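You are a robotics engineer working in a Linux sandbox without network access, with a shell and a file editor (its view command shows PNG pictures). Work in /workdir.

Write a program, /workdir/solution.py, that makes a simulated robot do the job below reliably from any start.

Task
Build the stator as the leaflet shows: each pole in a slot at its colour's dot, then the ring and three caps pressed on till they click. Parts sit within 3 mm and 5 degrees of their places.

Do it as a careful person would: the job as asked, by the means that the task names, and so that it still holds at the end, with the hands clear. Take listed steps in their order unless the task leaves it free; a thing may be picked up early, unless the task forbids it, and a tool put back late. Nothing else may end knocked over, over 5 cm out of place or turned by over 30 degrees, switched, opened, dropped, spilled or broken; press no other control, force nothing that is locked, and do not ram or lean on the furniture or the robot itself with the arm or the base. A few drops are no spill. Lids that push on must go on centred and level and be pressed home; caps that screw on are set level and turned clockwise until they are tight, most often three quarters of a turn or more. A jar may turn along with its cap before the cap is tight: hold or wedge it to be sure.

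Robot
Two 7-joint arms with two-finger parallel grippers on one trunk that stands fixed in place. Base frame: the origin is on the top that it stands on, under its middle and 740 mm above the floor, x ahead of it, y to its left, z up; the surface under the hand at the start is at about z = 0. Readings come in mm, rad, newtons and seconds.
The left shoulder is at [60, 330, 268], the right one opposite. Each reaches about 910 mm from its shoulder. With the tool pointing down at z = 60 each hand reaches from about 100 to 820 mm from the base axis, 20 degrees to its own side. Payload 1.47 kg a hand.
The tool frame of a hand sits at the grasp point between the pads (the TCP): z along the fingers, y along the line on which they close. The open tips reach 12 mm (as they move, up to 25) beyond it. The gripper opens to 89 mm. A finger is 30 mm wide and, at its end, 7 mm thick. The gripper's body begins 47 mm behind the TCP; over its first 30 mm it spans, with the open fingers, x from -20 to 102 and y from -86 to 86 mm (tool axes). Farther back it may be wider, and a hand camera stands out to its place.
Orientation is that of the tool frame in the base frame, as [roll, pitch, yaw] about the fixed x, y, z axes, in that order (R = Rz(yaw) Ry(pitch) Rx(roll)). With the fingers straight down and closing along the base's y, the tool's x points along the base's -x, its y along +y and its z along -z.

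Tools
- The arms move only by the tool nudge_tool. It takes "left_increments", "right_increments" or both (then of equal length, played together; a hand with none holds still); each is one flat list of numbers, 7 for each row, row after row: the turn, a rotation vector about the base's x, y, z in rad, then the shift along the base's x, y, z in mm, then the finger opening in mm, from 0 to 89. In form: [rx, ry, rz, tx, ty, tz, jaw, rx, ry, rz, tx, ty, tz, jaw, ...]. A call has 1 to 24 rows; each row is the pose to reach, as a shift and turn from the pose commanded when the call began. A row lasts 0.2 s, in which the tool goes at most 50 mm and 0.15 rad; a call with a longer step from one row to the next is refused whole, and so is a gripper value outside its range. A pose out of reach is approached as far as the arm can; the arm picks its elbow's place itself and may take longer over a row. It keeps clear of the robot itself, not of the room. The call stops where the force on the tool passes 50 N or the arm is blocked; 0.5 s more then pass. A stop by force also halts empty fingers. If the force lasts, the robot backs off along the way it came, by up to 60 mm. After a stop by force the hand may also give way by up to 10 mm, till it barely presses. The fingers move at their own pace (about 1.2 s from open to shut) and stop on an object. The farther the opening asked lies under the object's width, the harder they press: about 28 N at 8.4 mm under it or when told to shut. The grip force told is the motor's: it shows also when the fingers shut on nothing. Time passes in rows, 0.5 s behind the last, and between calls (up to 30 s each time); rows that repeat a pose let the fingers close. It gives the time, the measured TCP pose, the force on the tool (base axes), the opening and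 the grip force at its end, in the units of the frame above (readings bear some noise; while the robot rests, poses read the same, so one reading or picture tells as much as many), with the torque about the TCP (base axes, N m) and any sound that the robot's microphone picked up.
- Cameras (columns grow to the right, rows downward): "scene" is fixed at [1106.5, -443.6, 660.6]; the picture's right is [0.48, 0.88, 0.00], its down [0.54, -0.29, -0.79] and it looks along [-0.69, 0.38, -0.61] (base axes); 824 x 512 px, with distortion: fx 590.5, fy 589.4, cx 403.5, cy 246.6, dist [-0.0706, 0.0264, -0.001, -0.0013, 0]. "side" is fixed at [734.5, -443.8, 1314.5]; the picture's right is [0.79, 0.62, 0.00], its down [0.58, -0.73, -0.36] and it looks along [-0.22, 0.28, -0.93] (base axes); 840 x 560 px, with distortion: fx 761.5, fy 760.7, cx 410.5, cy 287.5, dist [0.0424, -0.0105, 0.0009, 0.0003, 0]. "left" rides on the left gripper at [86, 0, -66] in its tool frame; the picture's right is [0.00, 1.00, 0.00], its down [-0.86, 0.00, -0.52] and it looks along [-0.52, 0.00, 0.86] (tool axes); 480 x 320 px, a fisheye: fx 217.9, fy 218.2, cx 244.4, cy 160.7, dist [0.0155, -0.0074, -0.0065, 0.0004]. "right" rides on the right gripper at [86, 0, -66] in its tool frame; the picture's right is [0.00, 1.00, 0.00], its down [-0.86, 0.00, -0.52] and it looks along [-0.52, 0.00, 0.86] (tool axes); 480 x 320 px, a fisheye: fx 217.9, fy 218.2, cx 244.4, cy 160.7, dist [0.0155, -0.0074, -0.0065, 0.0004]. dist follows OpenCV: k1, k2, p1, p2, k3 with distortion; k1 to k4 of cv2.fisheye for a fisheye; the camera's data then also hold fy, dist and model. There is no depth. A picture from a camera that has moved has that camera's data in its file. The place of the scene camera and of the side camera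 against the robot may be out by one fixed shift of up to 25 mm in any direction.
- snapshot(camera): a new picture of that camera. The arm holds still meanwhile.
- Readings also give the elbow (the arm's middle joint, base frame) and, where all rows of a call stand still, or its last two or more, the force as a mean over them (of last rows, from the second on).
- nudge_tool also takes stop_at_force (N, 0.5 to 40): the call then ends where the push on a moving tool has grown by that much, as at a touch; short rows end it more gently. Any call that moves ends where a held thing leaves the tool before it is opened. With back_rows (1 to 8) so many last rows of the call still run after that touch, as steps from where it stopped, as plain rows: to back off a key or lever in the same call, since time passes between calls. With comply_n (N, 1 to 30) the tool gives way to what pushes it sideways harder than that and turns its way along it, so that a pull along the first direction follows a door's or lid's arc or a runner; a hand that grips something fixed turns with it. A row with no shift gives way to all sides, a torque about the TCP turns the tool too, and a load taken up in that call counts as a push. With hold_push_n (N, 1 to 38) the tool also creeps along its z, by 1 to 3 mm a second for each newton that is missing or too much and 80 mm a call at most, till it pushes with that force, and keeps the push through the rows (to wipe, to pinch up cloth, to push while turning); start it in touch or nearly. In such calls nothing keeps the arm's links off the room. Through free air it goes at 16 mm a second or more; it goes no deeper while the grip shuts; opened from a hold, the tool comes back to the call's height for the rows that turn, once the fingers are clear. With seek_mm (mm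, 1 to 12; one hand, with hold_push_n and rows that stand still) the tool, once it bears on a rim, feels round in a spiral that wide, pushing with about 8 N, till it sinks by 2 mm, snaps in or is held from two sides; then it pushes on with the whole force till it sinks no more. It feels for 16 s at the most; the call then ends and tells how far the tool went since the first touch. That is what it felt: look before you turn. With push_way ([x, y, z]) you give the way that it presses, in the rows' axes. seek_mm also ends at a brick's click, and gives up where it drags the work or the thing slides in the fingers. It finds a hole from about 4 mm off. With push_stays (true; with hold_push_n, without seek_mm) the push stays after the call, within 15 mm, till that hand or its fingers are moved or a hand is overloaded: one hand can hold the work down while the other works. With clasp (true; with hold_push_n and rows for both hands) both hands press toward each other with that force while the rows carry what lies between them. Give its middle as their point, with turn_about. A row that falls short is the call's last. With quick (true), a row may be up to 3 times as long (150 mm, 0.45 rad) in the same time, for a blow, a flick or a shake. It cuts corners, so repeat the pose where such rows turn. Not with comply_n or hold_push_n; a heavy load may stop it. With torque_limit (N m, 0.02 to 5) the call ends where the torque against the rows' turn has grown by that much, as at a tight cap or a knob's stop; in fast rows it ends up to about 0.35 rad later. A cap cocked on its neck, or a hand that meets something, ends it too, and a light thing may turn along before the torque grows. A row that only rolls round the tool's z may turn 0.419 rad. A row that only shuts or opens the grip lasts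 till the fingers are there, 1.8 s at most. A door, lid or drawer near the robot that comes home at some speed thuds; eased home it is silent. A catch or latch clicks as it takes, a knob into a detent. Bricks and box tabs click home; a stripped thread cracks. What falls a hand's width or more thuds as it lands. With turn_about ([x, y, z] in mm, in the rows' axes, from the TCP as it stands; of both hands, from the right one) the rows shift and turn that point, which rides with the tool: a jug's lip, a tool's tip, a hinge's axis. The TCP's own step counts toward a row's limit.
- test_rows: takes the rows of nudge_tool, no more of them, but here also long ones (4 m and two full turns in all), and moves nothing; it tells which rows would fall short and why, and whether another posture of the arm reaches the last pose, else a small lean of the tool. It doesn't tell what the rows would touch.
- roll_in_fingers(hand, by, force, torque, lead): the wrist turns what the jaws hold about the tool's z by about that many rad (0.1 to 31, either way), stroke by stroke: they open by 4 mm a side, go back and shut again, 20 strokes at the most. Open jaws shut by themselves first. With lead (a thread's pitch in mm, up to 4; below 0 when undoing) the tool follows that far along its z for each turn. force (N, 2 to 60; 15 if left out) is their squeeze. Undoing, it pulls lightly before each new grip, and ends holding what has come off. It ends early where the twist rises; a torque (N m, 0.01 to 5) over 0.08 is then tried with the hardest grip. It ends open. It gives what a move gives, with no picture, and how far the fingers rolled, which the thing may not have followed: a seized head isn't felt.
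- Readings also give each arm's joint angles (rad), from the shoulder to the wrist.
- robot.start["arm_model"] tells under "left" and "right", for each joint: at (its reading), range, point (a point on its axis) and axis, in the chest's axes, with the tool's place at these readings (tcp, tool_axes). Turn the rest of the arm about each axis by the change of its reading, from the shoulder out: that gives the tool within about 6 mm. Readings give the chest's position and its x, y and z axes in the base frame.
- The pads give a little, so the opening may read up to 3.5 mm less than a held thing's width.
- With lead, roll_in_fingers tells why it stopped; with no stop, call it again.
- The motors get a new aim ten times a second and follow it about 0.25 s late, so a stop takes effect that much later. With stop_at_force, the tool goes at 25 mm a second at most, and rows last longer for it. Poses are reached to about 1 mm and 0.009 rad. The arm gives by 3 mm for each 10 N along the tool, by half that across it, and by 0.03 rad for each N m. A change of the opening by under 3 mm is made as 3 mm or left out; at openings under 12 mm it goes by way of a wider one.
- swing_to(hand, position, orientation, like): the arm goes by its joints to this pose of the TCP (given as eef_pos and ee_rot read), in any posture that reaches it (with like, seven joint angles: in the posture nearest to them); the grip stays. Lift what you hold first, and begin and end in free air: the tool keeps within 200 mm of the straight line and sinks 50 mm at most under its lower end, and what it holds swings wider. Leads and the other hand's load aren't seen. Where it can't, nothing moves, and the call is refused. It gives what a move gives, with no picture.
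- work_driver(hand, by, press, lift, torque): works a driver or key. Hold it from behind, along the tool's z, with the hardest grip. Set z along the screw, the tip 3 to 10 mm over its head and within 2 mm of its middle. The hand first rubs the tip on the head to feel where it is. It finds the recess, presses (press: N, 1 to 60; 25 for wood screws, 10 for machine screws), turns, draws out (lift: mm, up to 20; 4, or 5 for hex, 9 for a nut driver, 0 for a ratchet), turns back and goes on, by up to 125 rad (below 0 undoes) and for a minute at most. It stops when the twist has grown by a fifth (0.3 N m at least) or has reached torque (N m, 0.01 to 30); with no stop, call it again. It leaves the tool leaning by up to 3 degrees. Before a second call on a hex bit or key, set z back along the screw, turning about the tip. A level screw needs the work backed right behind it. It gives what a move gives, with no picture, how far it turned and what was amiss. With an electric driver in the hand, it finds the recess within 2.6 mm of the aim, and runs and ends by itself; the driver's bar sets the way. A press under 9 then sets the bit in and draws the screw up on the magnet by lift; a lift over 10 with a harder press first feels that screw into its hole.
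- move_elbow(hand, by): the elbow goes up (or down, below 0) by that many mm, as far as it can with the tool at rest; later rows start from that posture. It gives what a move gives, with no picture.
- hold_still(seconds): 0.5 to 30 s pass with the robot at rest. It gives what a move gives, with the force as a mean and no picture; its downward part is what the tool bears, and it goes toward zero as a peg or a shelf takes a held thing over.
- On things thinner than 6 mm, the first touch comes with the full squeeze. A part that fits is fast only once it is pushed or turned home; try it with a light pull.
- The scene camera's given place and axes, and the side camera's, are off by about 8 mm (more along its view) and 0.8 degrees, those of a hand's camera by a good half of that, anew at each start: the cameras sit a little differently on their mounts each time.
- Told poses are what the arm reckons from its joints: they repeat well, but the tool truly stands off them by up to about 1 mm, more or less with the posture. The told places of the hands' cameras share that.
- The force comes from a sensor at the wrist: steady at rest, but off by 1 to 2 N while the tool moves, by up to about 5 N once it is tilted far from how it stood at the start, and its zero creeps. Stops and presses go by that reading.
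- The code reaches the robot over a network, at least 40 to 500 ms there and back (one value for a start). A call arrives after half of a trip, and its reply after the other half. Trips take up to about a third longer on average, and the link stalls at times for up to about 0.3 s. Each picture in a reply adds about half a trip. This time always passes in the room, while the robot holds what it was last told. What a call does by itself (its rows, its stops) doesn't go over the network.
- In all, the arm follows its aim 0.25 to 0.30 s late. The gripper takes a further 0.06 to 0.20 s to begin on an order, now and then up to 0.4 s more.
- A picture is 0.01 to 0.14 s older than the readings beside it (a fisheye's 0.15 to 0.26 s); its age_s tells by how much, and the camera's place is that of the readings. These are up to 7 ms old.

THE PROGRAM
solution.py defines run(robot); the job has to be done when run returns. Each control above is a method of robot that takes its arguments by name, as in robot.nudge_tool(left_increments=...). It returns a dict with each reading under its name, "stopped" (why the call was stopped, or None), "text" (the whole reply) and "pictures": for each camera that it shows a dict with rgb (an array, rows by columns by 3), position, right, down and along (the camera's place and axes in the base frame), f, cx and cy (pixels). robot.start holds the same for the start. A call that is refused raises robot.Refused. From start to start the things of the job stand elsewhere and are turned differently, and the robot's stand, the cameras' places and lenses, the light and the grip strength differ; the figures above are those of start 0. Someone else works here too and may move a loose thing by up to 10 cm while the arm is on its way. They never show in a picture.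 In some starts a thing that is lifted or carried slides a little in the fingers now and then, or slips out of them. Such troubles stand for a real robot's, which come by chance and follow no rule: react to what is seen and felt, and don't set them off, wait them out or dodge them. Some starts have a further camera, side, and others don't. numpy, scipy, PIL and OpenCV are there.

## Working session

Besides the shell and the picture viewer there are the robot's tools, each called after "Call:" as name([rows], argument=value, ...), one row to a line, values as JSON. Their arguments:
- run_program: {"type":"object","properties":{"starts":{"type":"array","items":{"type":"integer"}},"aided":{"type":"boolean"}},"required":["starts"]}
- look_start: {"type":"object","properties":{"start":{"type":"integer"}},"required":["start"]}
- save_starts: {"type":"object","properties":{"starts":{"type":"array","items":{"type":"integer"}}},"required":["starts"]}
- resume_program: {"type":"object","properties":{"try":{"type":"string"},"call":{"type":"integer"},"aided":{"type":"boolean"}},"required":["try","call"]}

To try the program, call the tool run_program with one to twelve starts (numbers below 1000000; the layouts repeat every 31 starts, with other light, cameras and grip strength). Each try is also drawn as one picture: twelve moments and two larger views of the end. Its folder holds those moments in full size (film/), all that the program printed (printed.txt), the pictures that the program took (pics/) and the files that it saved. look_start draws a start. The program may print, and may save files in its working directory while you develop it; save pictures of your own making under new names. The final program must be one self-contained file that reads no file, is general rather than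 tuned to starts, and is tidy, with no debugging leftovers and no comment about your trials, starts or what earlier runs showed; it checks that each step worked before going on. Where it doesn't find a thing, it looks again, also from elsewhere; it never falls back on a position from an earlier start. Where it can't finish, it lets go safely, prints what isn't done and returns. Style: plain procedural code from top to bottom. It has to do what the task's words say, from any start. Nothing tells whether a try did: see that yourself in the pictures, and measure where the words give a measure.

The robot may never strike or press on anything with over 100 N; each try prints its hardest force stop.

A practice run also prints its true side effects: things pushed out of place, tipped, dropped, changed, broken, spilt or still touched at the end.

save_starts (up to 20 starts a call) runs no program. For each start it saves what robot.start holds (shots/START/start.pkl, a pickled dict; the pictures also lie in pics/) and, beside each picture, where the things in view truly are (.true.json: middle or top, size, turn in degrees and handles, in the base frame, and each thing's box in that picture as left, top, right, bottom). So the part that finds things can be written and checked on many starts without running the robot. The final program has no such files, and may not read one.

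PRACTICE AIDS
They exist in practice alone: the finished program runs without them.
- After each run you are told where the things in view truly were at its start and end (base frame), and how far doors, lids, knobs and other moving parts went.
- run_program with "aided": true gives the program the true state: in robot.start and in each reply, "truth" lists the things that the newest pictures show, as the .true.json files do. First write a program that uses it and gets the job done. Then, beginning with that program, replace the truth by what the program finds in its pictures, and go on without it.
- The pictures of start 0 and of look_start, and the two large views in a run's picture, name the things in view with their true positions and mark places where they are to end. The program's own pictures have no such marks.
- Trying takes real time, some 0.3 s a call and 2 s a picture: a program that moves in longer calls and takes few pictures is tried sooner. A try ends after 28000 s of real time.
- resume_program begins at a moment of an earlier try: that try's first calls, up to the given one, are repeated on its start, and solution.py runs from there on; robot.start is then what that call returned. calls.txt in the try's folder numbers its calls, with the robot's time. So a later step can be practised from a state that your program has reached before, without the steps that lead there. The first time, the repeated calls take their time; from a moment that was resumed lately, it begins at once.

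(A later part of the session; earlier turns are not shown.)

```bash
cd /workdir; cat src/10_head.py src/20_camera.py src/25_parts.py src/30_arm.py
```

```text
"""Builds the stator: nine poles into their slots, then the ring, then three caps.

Lengths are in mm, angles in rad, forces in N; poses are given in the base frame.
"""
from types import SimpleNamespace

import cv2
import numpy as np
from scipy.optimize import least_squares
from scipy.spatial.transform import Rotation

HANDS = ("left", "right")
UP = np.array([0.0, 0.0, 1.0])

S = SimpleNamespace()  # what is known of the robot and the table; filled by run()


class Setback(Exception):
    """A step did not work out; the caller looks again and tries anew."""


# ---------------------------------------------------------------- geometry

def rot_z(a):
    c, s = np.cos(a), np.sin(a)
    o = np.zeros_like(c)
    return np.stack([c, -s, o, s, c, o, o, o, o + 1], -1).reshape(np.shape(a) + (3, 3))


def rot_y(a):
    c, s = np.cos(a), np.sin(a)
    o = np.zeros_like(c)
    return np.stack([c, o, s, o, o + 1, o, -s, o, c], -1).reshape(np.shape(a) + (3, 3))


def rot(vector):
    return Rotation.from_rotvec(vector).as_matrix()


def rotvec(matrix):
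    return Rotation.from_matrix(matrix).as_rotvec()


def wrap(a):
    return (a + np.pi) % (2 * np.pi) - np.pi


def norm(v):
    return np.linalg.norm(v, axis=-1)


def heading(a):
    return np.stack([np.cos(a), np.sin(a), np.zeros_like(a, float)], -1)


def azimuth(v):
    return np.arctan2(v[..., 1], v[..., 0])


def at_height(p, z):
    return np.array([p[0], p[1], z], float)


def pointing_down(yaw, tilt=0.0):
    """Tool axes with the camera's side towards `yaw`; a tilt above 0 raises that side."""
    return rot_z(yaw) @ np.diag([1.0, -1.0, -1.0]) @ rot_y(tilt)


# ---------------------------------------------------------------- cameras

def camera_of(picture):
    u, _, vt = np.linalg.svd(np.array([picture["right"], picture["down"], picture["along"]], float))
    return SimpleNamespace(origin=np.array(picture["position"], float), axes=u @ vt, rgb=picture["rgb"],
                           focal=np.array([picture["f"], picture.get("fy", picture["f"])]),
                           centre=np.array([picture["cx"], picture["cy"]]),
                           k=np.array(picture.get("dist", np.zeros(5)), float),
                           fisheye=picture.get("model") == "fisheye")


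def remounted(cam, error):
    """The camera shifted by error[:3] along its own axes and turned by error[3:]."""
    return SimpleNamespace(**{**vars(cam), "origin": cam.origin + error[:3] @ cam.axes,
                              "axes": rot(error[3:]) @ cam.axes})


def distort(cam, x, y):
    k, r2 = cam.k, x * x + y * y
    if cam.fisheye:
        s = 1 + r2 * (k[0] + r2 * (k[1] + r2 * (k[2] + r2 * k[3])))
        return np.stack([x * s, y * s], -1)
    s = 1 + r2 * (k[0] + r2 * (k[1] + r2 * k[4]))
    return np.stack([x * s + 2 * k[2] * x * y + k[3] * (r2 + 2 * x * x),
                     y * s + 2 * k[3] * x * y + k[2] * (r2 + 2 * y * y)], -1)


def project(cam, points):
    """Pixels of the points; far outside the picture for those out of the lens's field."""
    x, y, z = np.moveaxis((points - cam.origin) @ cam.axes.T, -1, 0)
    side = np.maximum(np.hypot(x, y), 1e-9)
    angle = np.arctan2(side, z)
    scale = (angle if cam.fisheye else np.tan(angle)) / side
    pixels = distort(cam, x * scale, y * scale) * cam.focal + cam.centre
    return np.where((angle < (1.4 if cam.fisheye else 0.9))[..., None], pixels, -1000.0)


def rays(cam, pixels):
    seen = (pixels - cam.centre) / cam.focal
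    xy = seen
    for _ in range(6):
        xy = xy + seen - distort(cam, xy[..., 0], xy[..., 1])
    side = np.maximum(norm(xy), 1e-9)[..., None]
    angle = side if cam.fisheye else np.arctan(side)
    return np.concatenate([xy / side * np.sin(angle), np.cos(angle)], -1) @ cam.axes


def on_level(cam, pixels, z):
    """Where the pixels' rays meet the level plane at height z."""
    v = rays(cam, pixels)
    return cam.origin + v * (z - cam.origin[2]) / np.minimum(v[..., 2:], -1e-3)


def look_up(cam, image, points):
    """Values of an image of this camera at the points (rows by columns by 3); 0 outside it."""
    return cv2.remap(image, project(cam, points).astype(np.float32), None, cv2.INTER_LINEAR)


# ---------------------------------------------------------------- the parts

COLOURS = ("red", "yellow", "blue")
MATERIALS = ("plastic", "steel", "coil", "black", "brass", "white", "hole")
PLATE_TOP, DOT_CIRCLE, DOT_RADIUS = 12.0, 67.0, 4.75
PLATE, HUB, SHAFT = (74.0, PLATE_TOP), (29.0, 42.0), (12.0, 64.0)  # radius and height
POLE_CIRCLE, POLE_SEAT, RING_SEAT, CAP_SEAT = 41.9, 31.0, 56.5, 69.5
STUD_CIRCLE, STUD_ANGLES = 19.1, np.radians([60, 180, 300])


def circle(radius, corners, x=0.0, y=0.0):
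    return radius * heading(np.arange(corners) * 2 * np.pi / corners)[:, :2] + (x, y)


def wedge(x0, half0, x1, half1):
    return np.array([(x0, -half0), (x1, -half1), (x1, half1), (x0, half0)], float)


def face(outline, z, material, facing=1):
    return [(np.c_[outline, np.full(len(outline), z)][::facing], material)]


def prism(outline, bottom, top, material, sides=None):
    walls = [(np.array([(*a, bottom), (*b, bottom), (*b, top), (*a, top)]), sides or material)
             for a, b in zip(outline, np.roll(outline, -1, 0))]
    return walls + face(outline, top, material) + face(outline, bottom, material, -1)


def make_shape(pieces, stack_axis, rests, mark):
    """A part of convex pieces that lie in a row along one axis. It can rest with any of `rests` pointing down."""
    faces = [item for piece in pieces for item in piece]
    corners = np.vstack([outline for outline, _ in faces])
    spans = [(min(o[:, stack_axis].min() for o, _ in piece), max(o[:, stack_axis].max() for o, _ in piece))
             for piece in pieces for _ in piece]
    # A mark is a face of the material `mark` that lies on an end face of its piece.
    marks, first = [], 1
    for piece in pieces:
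        top = next(k for k, (outline, _) in enumerate(piece) if np.ptp(outline[:, 2]) == 0)
        marks += [(first + k, first + top + int(outline[0, 2] < 0)) for k, (outline, material) in enumerate(piece)
                  if k > top + 1 and material == mark]
        first += len(piece)
    return SimpleNamespace(marks=marks, corners=corners, cuts=np.cumsum([0] + [len(outline) for outline, _ in faces]),
                           normals=np.array([np.cross(o[1] - o[0], o[2] - o[1]) for o, _ in faces]),
                           materials=np.array([-1] + [MATERIALS.index(material) for _, material in faces]),
                           stack_axis=stack_axis, spans=np.array(spans), radius=norm(corners).max(),
                           rests=np.array(rests, float) / norm(np.array(rests, float))[:, None])


# Each part's frame lies in its middle, z up as fitted. A pole's x points outwards, the ring's at its keyway.
BOBBIN = [prism(wedge(-10.85, 9.8, -8.7, 9.8), -19, 17.1, "plastic"),
          prism(wedge(-8.7, 8.8, 10.8, 12.8), -18.6, 17.1, "plastic", "coil")
          + face(circle(1.6, 6, 7.2, 6.1), 18, "steel") + face(circle(1.6, 6, 7.2, -6.1), 18, "steel"),
          prism(wedge(10.8, 14.7, 13.3, 14.7), -19, 17.1, "plastic")]
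SHOE = np.array([(13.3, -17.5), (16, -18.5), (17.8, -9), (18.4, 0), (17.8, 9), (16, 18.5), (13.3, 17.5)])
POLE = make_shape(BOBBIN + [prism(wedge(-18.5, 5, -10.85, 2.5), -13, 11, "steel"), prism(SHOE, -13, 11, "steel")], 0,
                  [(0, 0, -1), (0, 0, 1), (-0.29, 1, 0), (-0.29, -1, 0), (-1, 0, 0), (1, 0, 0)], "steel")
RING = make_shape([prism(circle(29.8, 24), -14, -12.5, "black") + face(circle(9.1, 16), -14, "hole", -1),
                   prism(circle(25.9, 24), -12.5, 3, "black") + face(circle(9.1, 16), 3, "hole")
                   + face(wedge(8, 3.4, 13, 3.4), 3, "hole") + face(wedge(15, 0.1, 24.1, 4.1), 3, "white")]
                  + [prism(circle(2.8, 8, *STUD_CIRCLE * heading(a)[:2]), 3, 12.5, "brass") for a in STUD_ANGLES], 2,
                  [(0, 0, -1), (0, 0, 1), (1, 0, 0.2)], "white")
CAP = make_shape([prism(circle(6.5, 16), -9, 9, "white") + face(circle(3.2, 10), -9, "hole", -1)], 2,
                 [(0, 0, -1), (0, 0, 1), (1, 0, 0)], "hole")
GIRTH, HALF_HEIGHT = {"cap": 7, "ring": 30}, {"cap": 9, "ring": 13}
NAMES = {"red": "red pole", "yellow": "yellow pole", "blue": "blue pole", "ring": "ring", "cap": "cap"}
SHAPES = {"red": POLE, "yellow": POLE, "blue": POLE, "ring": RING, "cap": CAP}


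def resting(shape, down, xy, yaw):
    """Place and axes of a part that rests on the mat with its direction `down` pointing down."""
    axis = np.cross(down, -UP) + (1e-9, 0, 0)
    R = rot_z(yaw) @ rot(axis / norm(axis) * np.arccos(-down[2]))
    return at_height(xy, (shape.corners @ down).max()), R


# ---------------------------------------------------------------- the arms

SHOULDER = {"left": np.array([60.0, 330.0, 268.0]), "right": np.array([60.0, -330.0, 268.0])}
JOINT_SIGN = {"left": np.array([-1, 1, -1, 1, -1, 1, -1]), "right": np.ones(7)}
JOINT_LOW = np.array([-3.054, -2.024, -3.054, -0.052, -3.054, -1.658, -3.054])
JOINT_HIGH = np.array([3.054, 2.059, 3.054, 3.159, 3.054, 3.106, 3.054])
UPPER_ARM = np.array([52.5, 0.0, 293.0])
FOREARM = np.array([-77.5, 0.0, 342.5])
WRIST_TO_TCP = np.array([-76.0, 0.0, 246.8])
HALF_TURN = np.diag([-1.0, -1.0, 1.0])


def link_frames(hand, q):
    """Origin and axes of each link from the upper arm out; the last are the tool's."""
    q = np.moveaxis(q * JOINT_SIGN[hand], -1, 0)
    r2 = rot_z(q[0]) @ rot_y(q[1])
    r3 = r2 @ rot_z(q[2])
    r4 = r3 @ rot_y(q[3])
    r5 = r4 @ rot_z(q[4])
    r6 = r5 @ rot_y(q[5])
    elbow = SHOULDER[hand] + r3 @ UPPER_ARM
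    wrist = elbow + r4 @ FOREARM
    return [(SHOULDER[hand] + 0 * elbow, r2), (elbow, r3), (elbow, r4), (wrist, r5), (wrist, r6),
            (wrist + r6 @ WRIST_TO_TCP, r6 @ rot_z(q[6]) @ HALF_TURN)]


def postures(hand, p, R):
    """Joint angles that put the tool at p with axes R, for a fine row of angles of the last joint."""
    q7 = np.linspace(-3, 3, 241)
    r6 = R @ HALF_TURN @ rot_z(-q7)
    span = p - r6 @ WRIST_TO_TCP - SHOULDER[hand]
    bend = (norm(span) ** 2 - UPPER_ARM @ UPPER_ARM - FOREARM @ FOREARM) / (2 * norm(UPPER_ARM) * norm(FOREARM))
    q4 = np.arctan2(*UPPER_ARM[::2]) - np.arctan2(*FOREARM[::2]) + np.arccos(np.clip(bend, -1, 1))
    span4, span6 = rot_y(-q4) @ UPPER_ARM + FOREARM, np.einsum("nij,ni->nj", r6, span)
    sine = -span6[:, 1] / span4[:, 0]
    real = (abs(bend) < 1) & (abs(sine) < 1)
    found = []
    for q5 in (np.arcsin(np.clip(sine, -1, 1)), np.pi - np.arcsin(np.clip(sine, -1, 1))):
        q6 = np.arctan2(span4[:, 0] * np.cos(q5), span4[:, 2]) - np.arctan2(span6[:, 0], span6[:, 2])
        r3 = r6 @ rot_y(-q6) @ rot_z(-q5) @ rot_y(-q4)
        for s in (1, -1):
            q = np.stack([np.arctan2(s * r3[:, 1, 2], s * r3[:, 0, 2]), s * np.arccos(np.clip(r3[:, 2, 2], -1, 1)),
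                          np.arctan2(s * r3[:, 2, 1], -s * r3[:, 2, 0]), q4, wrap(q5), wrap(q6), q7], 1)
            q = q * JOINT_SIGN[hand]
            found.append(q[real & (q > JOINT_LOW).all(1) & (q < JOINT_HIGH).all(1)])
    return np.vstack(found)
```

```bash
cd /workdir; cat src/40_room.py src/50_motion.py
```

```text
# ---------------------------------------------------------------- the room

CELL = 5.0
GRID = np.stack(np.meshgrid(np.arange(-300, 1200, CELL), np.arange(-900, 1000, CELL), [0.0], indexing="ij"), -1)[:, :, 0]
LEAFLET_HALF_WIDTH, LEAFLET_HEIGHT, LEAFLET_DEPTH, LEAFLET_LEAN = 213.0, 268.0, 195.0, 0.56
LEAFLET_SLOPE = np.array([LEAFLET_LEAN, 0, 1]) / np.hypot(1, LEAFLET_LEAN)
BIN_HEIGHT = 110.0


def on_grid(values, points):
    index = np.round((points[..., :2] - GRID[0, 0, :2]) / CELL).astype(int)
    return values[np.clip(index[..., 0], 0, len(GRID) - 1), np.clip(index[..., 1], 0, GRID.shape[1] - 1)]


def disc(radius):
    return cv2.getStructuringElement(cv2.MORPH_ELLIPSE, (2 * int(radius) + 1,) * 2)


def near_robot(points, reach=70):
    """Whether the points lie close to the foot of an arm or of the mast."""
    return np.min([norm((points - foot)[..., :2]) for foot in (np.zeros(3), *SHOULDER.values())], 0) < reach


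def to_leaflet(points):
    """Distance of the points from the leaflet and its prop."""
    back, along, z = np.moveaxis((points - S.leaflet[0]) @ S.leaflet[1], -1, 0)
    before = (z * LEAFLET_LEAN - back) / np.hypot(1, LEAFLET_LEAN)
    outside = np.stack([np.maximum(before, back - LEAFLET_DEPTH), abs(along) - LEAFLET_HALF_WIDTH - 1], -1)
    return np.maximum(norm(np.maximum(outside, 0)), z - LEAFLET_HEIGHT)


def on_leaflet(cam, p):
    """Whether the camera sees the leaflet, with its drawings of parts, when it looks towards p."""
    return to_leaflet(np.linspace(cam.origin, p, 60)).min() <= 0


def mat_mask(rgb):
    """Pixels that show the green mat, lit or in shadow."""
    r, g, b = np.moveaxis(np.log(cv2.GaussianBlur(np.float32(rgb), (0, 0), 0.7) + 6), -1, 0)
    greenish = (g - r > 0.13) & (g - b > 0.06)
    if greenish.sum() < 100:
        return greenish
    return (g - r > 0.55 * np.median((g - r)[greenish])) & (g - b > 0.4 * np.median((g - b)[greenish]))


def fit_leaflet(cams):
    """Moves the leaflet's outline onto the edge between paper and mat in the pictures."""
    # Points of the outline, each with its directions onto the paper and onto the mat.
    edge, inwards, outwards = np.moveaxis(np.array(
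        [((0, along, 0), LEAFLET_SLOPE, (-1, 0, 0)) for along in np.linspace(-200, 200, 17)]
        + [(up * LEAFLET_SLOPE + (0, side * LEAFLET_HALF_WIDTH, 0), (0, -side, 0), (0, side, 0))
           for up in range(15, 160, 25) for side in (-1, 1)]), 1, 0)
    layers = [cv2.GaussianBlur(np.float32(np.dstack([mat, ~mat & (cam.rgb.max(2) > 50)])), (0, 0), 0.7)
              for cam in cams for mat in [mat_mask(cam.rgb)]]
    shifts = np.stack(np.meshgrid(*[np.arange(-2, 3)] * 3), -1).reshape(-1, 3)
    for step in (10, 10, 5, 2.5, 1.2):
        foot, axes = S.leaflet
        feet, turned = foot + step * shifts[:, :2] @ axes.T[:2], rot_z(step * shifts[:, 2] / 200) @ axes
        paper, mat = (feet[:, None] + np.vstack([edge + reach * step * way for reach in (0.5, 1, 2)]) @ np.swapaxes(turned, 1, 2)
                      for way in (inwards, outwards))
        best = np.argmax(sum((look_up(cam, layer, paper)[..., 1] * look_up(cam, layer, mat)[..., 0]).sum(1)
                             for cam, layer in zip(cams, layers)) - 1e-3 * norm(shifts))
        S.leaflet = (feet[best], turned[best])


def map_room(cams, workplace):
    """Finds the mat, the leaflet, the partition and the bins. A point seen against the mat is free."""
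    levels = (0, 50, 100, 150)
    free, paper, bright, seen = np.zeros((4, len(levels)) + GRID.shape[:2])
    for cam in cams:
        mat, high, low = mat_mask(cam.rgb), cam.rgb.max(2), cam.rgb.min(2)
        layers = np.float32(np.dstack([mat, low > np.median(cam.rgb[..., 1]) * 0.9,
                                       (high > 50) & (low < 0.35 * high) & ~mat, high > 50]))
        for i, z in enumerate(levels):
            found = look_up(cam, layers, GRID + z * UP)
            free[i] = np.maximum(free[i], found[..., 0])
            paper[i] += found[..., 1]
            bright[i] += found[..., 2]
            seen[i] += found[..., 3]
    paper, bright = paper / np.maximum(seen, 1), bright / np.maximum(seen, 1)
    pieces = cv2.connectedComponents(cv2.morphologyEx(np.uint8(free[0] > 0.5), cv2.MORPH_CLOSE, disc(2)))[1]
    mat = pieces == np.argmax(np.bincount(pieces[pieces > 0]))
    S.to_mat = cv2.distanceTransform(np.uint8(~mat), cv2.DIST_L2, 5) * CELL
    S.mat_depth = cv2.distanceTransform(np.uint8(mat), cv2.DIST_L2, 5) * CELL
    bins = cv2.morphologyEx(np.uint8((bright[0] > 0.5) & ~mat), cv2.MORPH_OPEN, disc(8))
    S.to_bins = np.minimum(cv2.distanceTransform(1 - bins, cv2.DIST_L2, 5), 1000) * CELL

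    # The leaflet: a leaning board of paper that faces the workplace, with free room before its foot and beside it.
    rim = GRID[(S.to_mat > 0) & (S.to_mat < 2 * CELL) & (norm(GRID - workplace) < 700)]
    best = -np.inf
    for yaw in np.radians(np.arange(0, 360, 3)):
        back, along = heading(yaw), heading(yaw + np.pi / 2)
        foot = rim[(rim - workplace) @ back > 0.5 * norm(rim - workplace)]
        across = np.linspace(-1, 1, 9)[:, None] * (LEAFLET_HALF_WIDTH - 12) * along
        beside = np.array([[-1], [1]]) * (LEAFLET_HALF_WIDTH + 10) * along
        score = on_grid(free[0], foot[:, None] + across - 10 * back).sum(1)
        for z, is_free, is_board in zip(levels, free, paper - free):
            board = foot[:, None] + (z * LEAFLET_LEAN + 10) * back
            score += (3 if z else 6) * on_grid(is_free, board + beside).sum(1) + on_grid(is_board, board + across).sum(1)
        if len(foot) and score.max() > best:
            best, S.leaflet = score.max(), (foot[np.argmax(score)], rot_z(yaw))
    fit_leaflet(cams)

    # The partition: the longest straight edge of the mat behind the leaflet.
    normals = heading(azimuth(S.leaflet[1][:, 0]) + np.radians(np.arange(-35, 35.1, 0.5)))
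    reach = GRID[mat] @ normals.T
    edge = np.percentile(reach, 99.8, axis=0)
    k = np.argmax((reach > edge - 15).sum(0))
    S.wall = (normals[k], edge[k])


# ---------------------------------------------------------------- keeping clear

# Balls (x, y, z, radius) that wrap each link in its own frame.
LINK_BALLS = [
    [(0, 15, 0, 55), (0, -65, 0, 55), (0, 10, 90, 48), (0, -50, 90, 48), (0, 0, 170, 52)],
    [(-35, 25, -65, 48), (-35, -25, -65, 48), (0, 45, 0, 50), (0, -45, 0, 50)],
    [(-65, 25, 65, 46), (-65, -25, 65, 46), (-77, 0, 135, 46), (-77, 0, 190, 46)],
    [(0, 45, -90, 42), (0, -45, -90, 42), (0, 60, 0, 44), (0, -60, 0, 44)],
    [(-20, 0, 10, 50), (-76, 0, 5, 48), (-76, 0, 55, 45)],
    [(0, 0, -145, 46), (0, 24, -88, 40), (0, -24, -88, 40), (-40, 0, -102, 32), (55, 0, -100, 22), (86, 0, -74, 25)],
]
UPPER_BALLS, WRIST_BALLS, BODY_BALLS = slice(0, 5), slice(13, None), slice(2, 26)
# The mast and the arms' columns, with the margin that the robot keeps from them.
MAST_BALLS = np.array([(-90, 0, 105, 34)] + [(-0.25 * (z - 100), 0, z, 31) for z in range(115, 800, 35)], float)
MAST_FOOT, MAST_PLATE = [(0, 0, 56, 42), (0, 0, 46, 90)], ((-27, 0, 94), (98, 25, 9))
COLUMN_BALLS = {hand: np.array([(*SHOULDER[hand][:2], z, 70) for z in range(-15, 290, 42)]) for hand in HANDS}
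# The room that an arm needs wherever it rests.
RESTING_BALLS = {hand: np.vstack([COLUMN_BALLS[hand], (*SHOULDER[hand], 88), (*SHOULDER[hand] + 90 * UP, 75)])
                 for hand in HANDS}
TRANSIT_FLOOR, HOVER = 86.0, 160.0
LOWEST_ELBOW = 1.05  # the upper arm's greatest lean from upright
EASY = 12.0  # a posture that costs more than this is avoided


def other_hand(hand):
    return HANDS[1 - HANDS.index(hand)]


def tip_reach(opening):
    """How far the finger tips reach beyond the TCP at this opening."""
    return np.interp(opening, [0, 13, 25, 40, 50, 60, 89], [24.2, 24.9, 24.9, 23.9, 22.6, 20.8, 12.0])


def finger_balls(opening):
    half, tip = opening / 2, tip_reach(opening)
    return [(x, side * (half + y), tip - z, r) for side in (-1, 1)
            for x, y, z, r in ((-9, 4, 8, 7), (9, 4, 8, 7), (0, 10, 32, 17), (0, 18, 68, 24))]


def arm_balls(hand, q, opening):
    """Balls round the arm, its fingers and what they hold, for postures q."""
    held = S.held[hand]
    tool = LINK_BALLS[-1] + finger_balls(opening) + ([(*held.p, SHAPES[held.kind].radius)] if held else [])
    balls = []
    for (origin, axes), local in zip(link_frames(hand, q), LINK_BALLS[:-1] + [tool]):
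        local = np.array(local, float)
        centres = origin[..., None, :] + local[:, :3] @ np.swapaxes(axes, -1, -2)
        balls.append(np.concatenate([centres, np.broadcast_to(local[:, 3:], centres.shape[:-1] + (1,))], -1))
    return np.concatenate(balls, -2)


def balls_now(hand):
    return arm_balls(hand, joints(hand), S.jaw[hand])


def distance_to(things, points):
    """Distance of the points from the nearest of the things, which are upright cylinders (x, y, radius, height)."""
    things = np.reshape(things, (-1, 4))
    beside = norm(points[..., None, :2] - things[:, :2]) - things[:, 2]
    return np.hypot(np.maximum(beside, 0), np.maximum(points[..., 2:] - things[:, 3], 0)).min(-1, initial=np.inf)


def gap_between(a, b):
    """The smallest gap between the balls b and each set of balls in a."""
    squares = (a[..., :3] ** 2).sum(-1)[..., None] + (b[..., None, :, :3] ** 2).sum(-1) - 2 * a[..., :3] @ np.swapaxes(b[..., :3], -1, -2)
    return (np.sqrt(abs(squares)) - a[..., :, None, 3] - b[..., None, :, 3]).min((-2, -1))


def spare_room(hand, q, opening, floor=-np.inf, things=()):
    """Spare room round the arm in postures q: to things nearby, to the floor given, and to the partition."""
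    balls = arm_balls(hand, q, opening)
    centres, z, radii, wrist = balls[..., :3], balls[..., 2], balls[..., 3], balls[..., WRIST_BALLS, :]
    gaps = np.min([to_leaflet(centres) - np.minimum(0.4 * radii, 12), distance_to([*things, *MAST_FOOT], centres),
                   np.maximum(on_grid(S.to_bins, centres) - 20, z - BIN_HEIGHT),
                   norm(np.maximum(abs(centres - MAST_PLATE[0]) - MAST_PLATE[1], 0)) - 4], 0)
    nearby = np.min([(gaps - radii).min(-1), gap_between(wrist, balls[..., UPPER_BALLS, :]),
                     gap_between(balls, np.vstack([MAST_BALLS, RESTING_BALLS[other_hand(hand)]])),
                     gap_between(wrist, COLUMN_BALLS[hand]), (z - radii)[..., BODY_BALLS].min(-1)], 0)
    # The elbow strays from the planned way more than the shoulder and the hand do.
    partition = S.wall[1] - centres @ S.wall[0] - radii - np.interp(z, (270, 380), (8, 55))
    return np.stack([nearby, (z - radii).min(-1) - floor, partition.min(-1)], -1)


def is_clear(hand, q):
    """Whether the arm with its fingers open is free in all the postures q."""
    return (spare_room(hand, q, 89) > 0).all()


def strain(q):
    """Grows as a posture nears a joint's limit, a straight elbow, a low elbow or a straight wrist."""
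    spare = np.minimum(q - JOINT_LOW, JOINT_HIGH - q)
    return (30 * np.maximum(0, np.array([0.3, 0.3, 0.3, 0.15, 0.3, 0.2, 0.65]) - spare).sum(-1)
            + 6 * np.maximum(0, 1.1 - q[..., 3]) + 20 * np.maximum(0, 0.4 - abs(q[..., 5]))
            + 60 * np.maximum(0, abs(q[..., 1]) - LOWEST_ELBOW) * (q[..., 3] > 1.2))


def effort(hand, q, start):
    """Cost of going from `start` to postures q; a high elbow is liked, postures near those that failed are not."""
    cost = strain(q) + 0.4 * norm(q - start) + 10 - link_frames(hand, q)[1][0][:, 2] / 60 + 4 * (q[:, 5] < 0)
    return cost + sum(4 * np.exp(-norm((q - failed)[:, :6]) ** 2 / 0.5) for failed in S.failed[hand])


def station(hand, p, R, opening, things=(), start=None):
    """The best posture over the pose p, R from which the tool can go straight down to it, and its cost."""
    rise = max(HOVER - p[2], 0)
    low = postures(hand, p, R)
    high = postures(hand, p + rise * UP, R) if len(low) else low
    if not len(high):
        return None, np.inf
    cost = effort(hand, high, joints(hand) if start is None else start)
    best = np.argsort(cost)[:160:4]
    high, cost = high[best], cost[best]
    elbows = [link_frames(hand, q)[1][0] for q in (low, high)]
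    apart = norm(high[:, None] - low) + norm(elbows[1][:, None] - elbows[0]) / 100
    low = low[np.argmin(apart, 1)]
    room = spare_room(hand, np.array([low, (low + high) / 2, high]), opening, things=things).min(0)
    cost += strain(low) + 0.1 * np.maximum(0, 35 - room[:, 0]) + 0.3 * np.maximum(0, 8 - room.min(1))
    cost += sum(8 * np.exp(-(norm(p - at) / 40) ** 2 - (norm(rotvec(R @ axes.T)) / 0.3) ** 2) for at, axes in S.blocked)
    cost[(room < 0).any(1) | (apart.min(1) > 0.5 + rise / 60)] = np.inf
    return high[np.argmin(cost)], cost.min()


def steps_between(a, b):
    return np.linspace(a, b, int(norm(b - a) / 0.05) + 2)


def level_way(hand, start, goal):
    """Postures from start to goal that keep the tool just over the straight line between the two."""
    way = np.linspace(start, goal, int(norm((goal - start)[:6]) / 0.7) + 2)
    p, R = link_frames(hand, way)[-1]
    for k, place in list(enumerate(np.linspace(p[0], p[-1], len(way))))[1:-1]:
        q = postures(hand, place + 25 * UP, R[k])
        if len(q):
            way[k] = q[np.argmin(norm(q - way[k]))]
    return way


def find_way(hand, start, goal):
    """Postures that lead from start to goal with straight joint moves between them, or None. Parts are carried low."""
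    other_balls, ceiling = balls_now(other_hand(hand)), 280 if S.held[hand] else 520

    def room(q):
        p, R = link_frames(hand, q)[-1]
        limits = [gap_between(arm_balls(hand, q, S.jaw[hand]), other_balls) - 25, ceiling - p[..., 2],
                  -100 * R[..., 2, 2] - 50, 150 - on_grid(S.to_mat, p)]
        return np.concatenate([np.stack(limits, -1), spare_room(hand, q, S.jaw[hand], TRANSIT_FLOOR)], -1)

    if room(goal)[0] < 0:
        return None
    needed = np.minimum(room(np.array([start, goal])).min(0) - 3, 4)

    def is_free(a, b):
        return (room(steps_between(a, b)) > needed).all()

    for way in [level_way(hand, start, goal)] * bool(S.held[hand]) + [(start, goal)]:
        if all(is_free(a, b) for a, b in zip(way, way[1:])) and norm(np.diff(way, axis=0)).sum() < 1.4 * norm(goal - start) + 0.1:
            return list(way[1:])
    # Grow a tree of free moves from each end until they meet.
    trees = [[[start]], [[goal]]]
    for turn in range(600):
        grown, waiting, ceiling = trees[turn % 2], trees[1 - turn % 2], min(ceiling + 1, 520)
        tries = start + (goal - start) * S.random.random((40, 1)) + S.random.normal(0, min(0.3 + turn / 150, 1.2), (40, 7))
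        tries = np.clip(tries, JOINT_LOW + 0.15, JOINT_HIGH - 0.15)
        tries[:, 1] = tries[:, 1].clip(-LOWEST_ELBOW, LOWEST_ELBOW)
        tries = tries[(room(tries) > needed).all(1) & (tries[:, 3] > 0.6)]
        if not len(tries):
            continue
        branch = min(grown, key=lambda way: norm(way[-1] - tries[0]))
        via = branch[-1] + (tries[0] - branch[-1]) * min(1, 1.2 / norm(tries[0] - branch[-1]))
        if not is_free(branch[-1], via):
            continue
        grown.append(branch + [via])
        facing = min(waiting, key=lambda way: norm(way[-1] - via))
        if is_free(via, facing[-1]):
            way = (grown[-1] + facing[::-1])[::-1 if turn % 2 else 1]
            short = [0]
            while short[-1] < len(way) - 1:
                short.append(next(k for k in range(len(way) - 1, 0, -1)
                                  if k == short[-1] + 1 or is_free(way[short[-1]], way[k])))
            return [way[k] for k in short[1:]]
    return None


# ---------------------------------------------------------------- moving

LOST = "left the tool"  # the robot's words when a thing slips out of the fingers


def joints(hand):
    return np.array(S.reply[hand + "_joint angles"])


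def tool_pose(hand):
    return np.array(S.reply[hand + "_eef_pos"], float), Rotation.from_euler("xyz", S.reply[hand + "_ee_rot"]).as_matrix()


def width(hand):
    return S.reply[hand + "_width"]


def listen(reply):
    """Counts the clicks heard, less the parts heard coming loose."""
    heard = reply.get("heard") or ""
    S.clicks += heard.count("snap") + heard.count("click") - heard.count("pop")
    return reply


def take_reply(hand, reply, p, R, settled, expected="as much as was asked"):
    """Notes a move's readings and the pose commanded after it. Gives why it stopped, if that was to be expected."""
    stop = reply["stopped"] or ""
    S.reply, S.settled = listen(reply), settled and not stop
    S.aim[hand] = tool_pose(hand) if stop else (p, R)
    if S.held[hand] if LOST in stop else stop and expected not in stop:
        raise Setback(stop)
    return stop


def swing(hand, q, halvings=3):
    """Goes to the posture by the joints; a step that the robot refuses is made in two halves."""
    p, R = link_frames(hand, q)[-1]
    try:
        reply = S.robot.swing_to(hand=hand, position=p.tolist(), like=q.tolist(),
                                 orientation=Rotation.from_matrix(R).as_euler("xyz").tolist())
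    except S.robot.Refused as refusal:
        if not halvings:
            raise Setback(f"the {hand} arm cannot swing there ({refusal})")
        swing(hand, (joints(hand) + q) / 2, halvings - 1)
        return swing(hand, q, halvings - 1)
    take_reply(hand, reply, p, R, False)
    if norm(balls_now(hand) - arm_balls(hand, q, S.jaw[hand])).max() > 50:
        raise Setback(f"the {hand} arm has taken another posture than was asked")


def follow_way(hand, goal):
    """Goes to the posture on a free way, in swings short enough to keep to it; tells whether there was one."""
    way = find_way(hand, joints(hand), goal)
    S.failed[hand].append(goal)
    for a, b in zip([joints(hand)] + way, way) if way else []:
        through_straight_wrist = 4 * (min(a[5], b[5]) < 0.3 and max(a[5], b[5]) > -0.3)
        count = int(max(norm((b - a)[:6]), through_straight_wrist * abs(b[5] - a[5]))) + 1
        for q in np.linspace(a, b, count + 1)[1:]:
            swing(hand, q)
    if way:
        S.failed[hand].pop()
    return bool(way)


def resting_postures(hand):
    """Easy postures with the hand high over the mat."""
    spots = [(at_height(SHOULDER[hand] + reach * heading(yaw), 340), yaw)
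             for yaw in np.radians(np.arange(-120, 121, 15)) for reach in (290, 380)]
    q = np.vstack([postures(hand, p, pointing_down(yaw))[::4] for p, yaw in spots if on_grid(S.to_mat, p) < 140])
    q = q[effort(hand, q, q) < 0.6 * EASY]
    return q[(spare_room(hand, q, 89) > (20, 0, 5)).all(1)]


def step_aside(hand, busy):
    """Takes the arm to a resting posture well away from the balls `busy`."""
    q = S.resting[hand]
    gaps = np.array([gap_between(balls, busy) for balls in arm_balls(hand, q, S.jaw[hand])])
    for _ in range(3):
        if not len(q) or follow_way(hand, q[np.argmin(effort(hand, q, joints(hand)) - 2 * np.sqrt(gaps.clip(0, 150)))]):
            return


def travel(hand, goal):
    """Goes to the posture. The other arm makes room; if that is not enough, this one first draws back."""
    other = other_hand(hand)
    for draw_back in (False, True):
        if draw_back:
            step_aside(hand, balls_now(other))
        busy = arm_balls(hand, np.linspace(joints(hand), goal, 6), S.jaw[hand]).reshape(-1, 4)
        if gap_between(balls_now(other), busy) < 70:
            step_aside(other, busy)
        if follow_way(hand, goal):
            return
    raise Setback(f"there is no free way for the {hand} arm")


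def move(hand, p, R=None, step=25.0, settle=2, **options):
    """Takes the tool straight to the pose; tells whether the touch asked for in the options ended the move."""
    p0, R0 = S.aim[hand]
    R = R0 if R is None else R
    turn = rotvec(R @ R0.T)
    count = int(np.clip(np.ceil(max(norm(p - p0) / step, norm(turn) / 0.1)), 1, 24 - settle))
    rows = [[*(turn * k / count), *((p - p0) * k / count), S.jaw[hand]] for k in [*range(1, count + 1)] + [count] * settle]
    reply = S.robot.nudge_tool(**{hand + "_increments": np.ravel(rows).tolist()}, **options)
    stop = take_reply(hand, reply, p, R, True)
    if LOST in stop:  # empty finger tips have only come off what they pressed on
        return move(hand, p, R, step, settle, **options)
    return bool(stop)


def move_exactly(hand, p, R, **options):
    """Moves to the pose and takes out what the arm falls short by."""
    touched = move(hand, p, R, **options)
    at, axes = tool_pose(hand)
    if norm(at - p) > 8 and not touched:
        S.blocked.append((p, R))
        raise Setback(f"the {hand} arm falls short of the pose")
    if not touched and (norm(at - p) > 0.6 or norm(rotvec(R @ axes.T)) > 0.008):
        move(hand, 2 * p - at, R @ axes.T @ R)


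def push_down(hand, force, **options):
    reply = S.robot.nudge_tool(**{hand + "_increments": [0, 0, 0, 0, 0, 0, S.jaw[hand]] * 12}, hold_push_n=force, **options)
    stopped = take_reply(hand, reply, *S.aim[hand], False, expected="")
    S.aim[hand] = tool_pose(hand)
    return stopped


def press(hand, force, **seeking):
    """Pushes straight down, feeling round if asked, then eases off."""
    if not push_down(hand, force, **seeking):
        push_down(hand, 2)


def rise_to(hand, z, step=25.0):
    p = S.aim[hand][0]
    if p[2] < z - 1:
        move(hand, at_height(p, z), step=step)
        if norm(tool_pose(hand)[0] - S.aim[hand][0]) > 1.5:  # a push has left its mark on the commanded pose
            S.aim[hand] = tool_pose(hand)


def set_jaw(hand, opening):
    if S.jaw[hand] != min(opening, 89):
        S.jaw[hand] = float(min(opening, 89))
        move(hand, S.aim[hand][0], settle=1)


def rest():
    S.reply, S.settled = listen(S.robot.hold_still(seconds=0.5)), True
```

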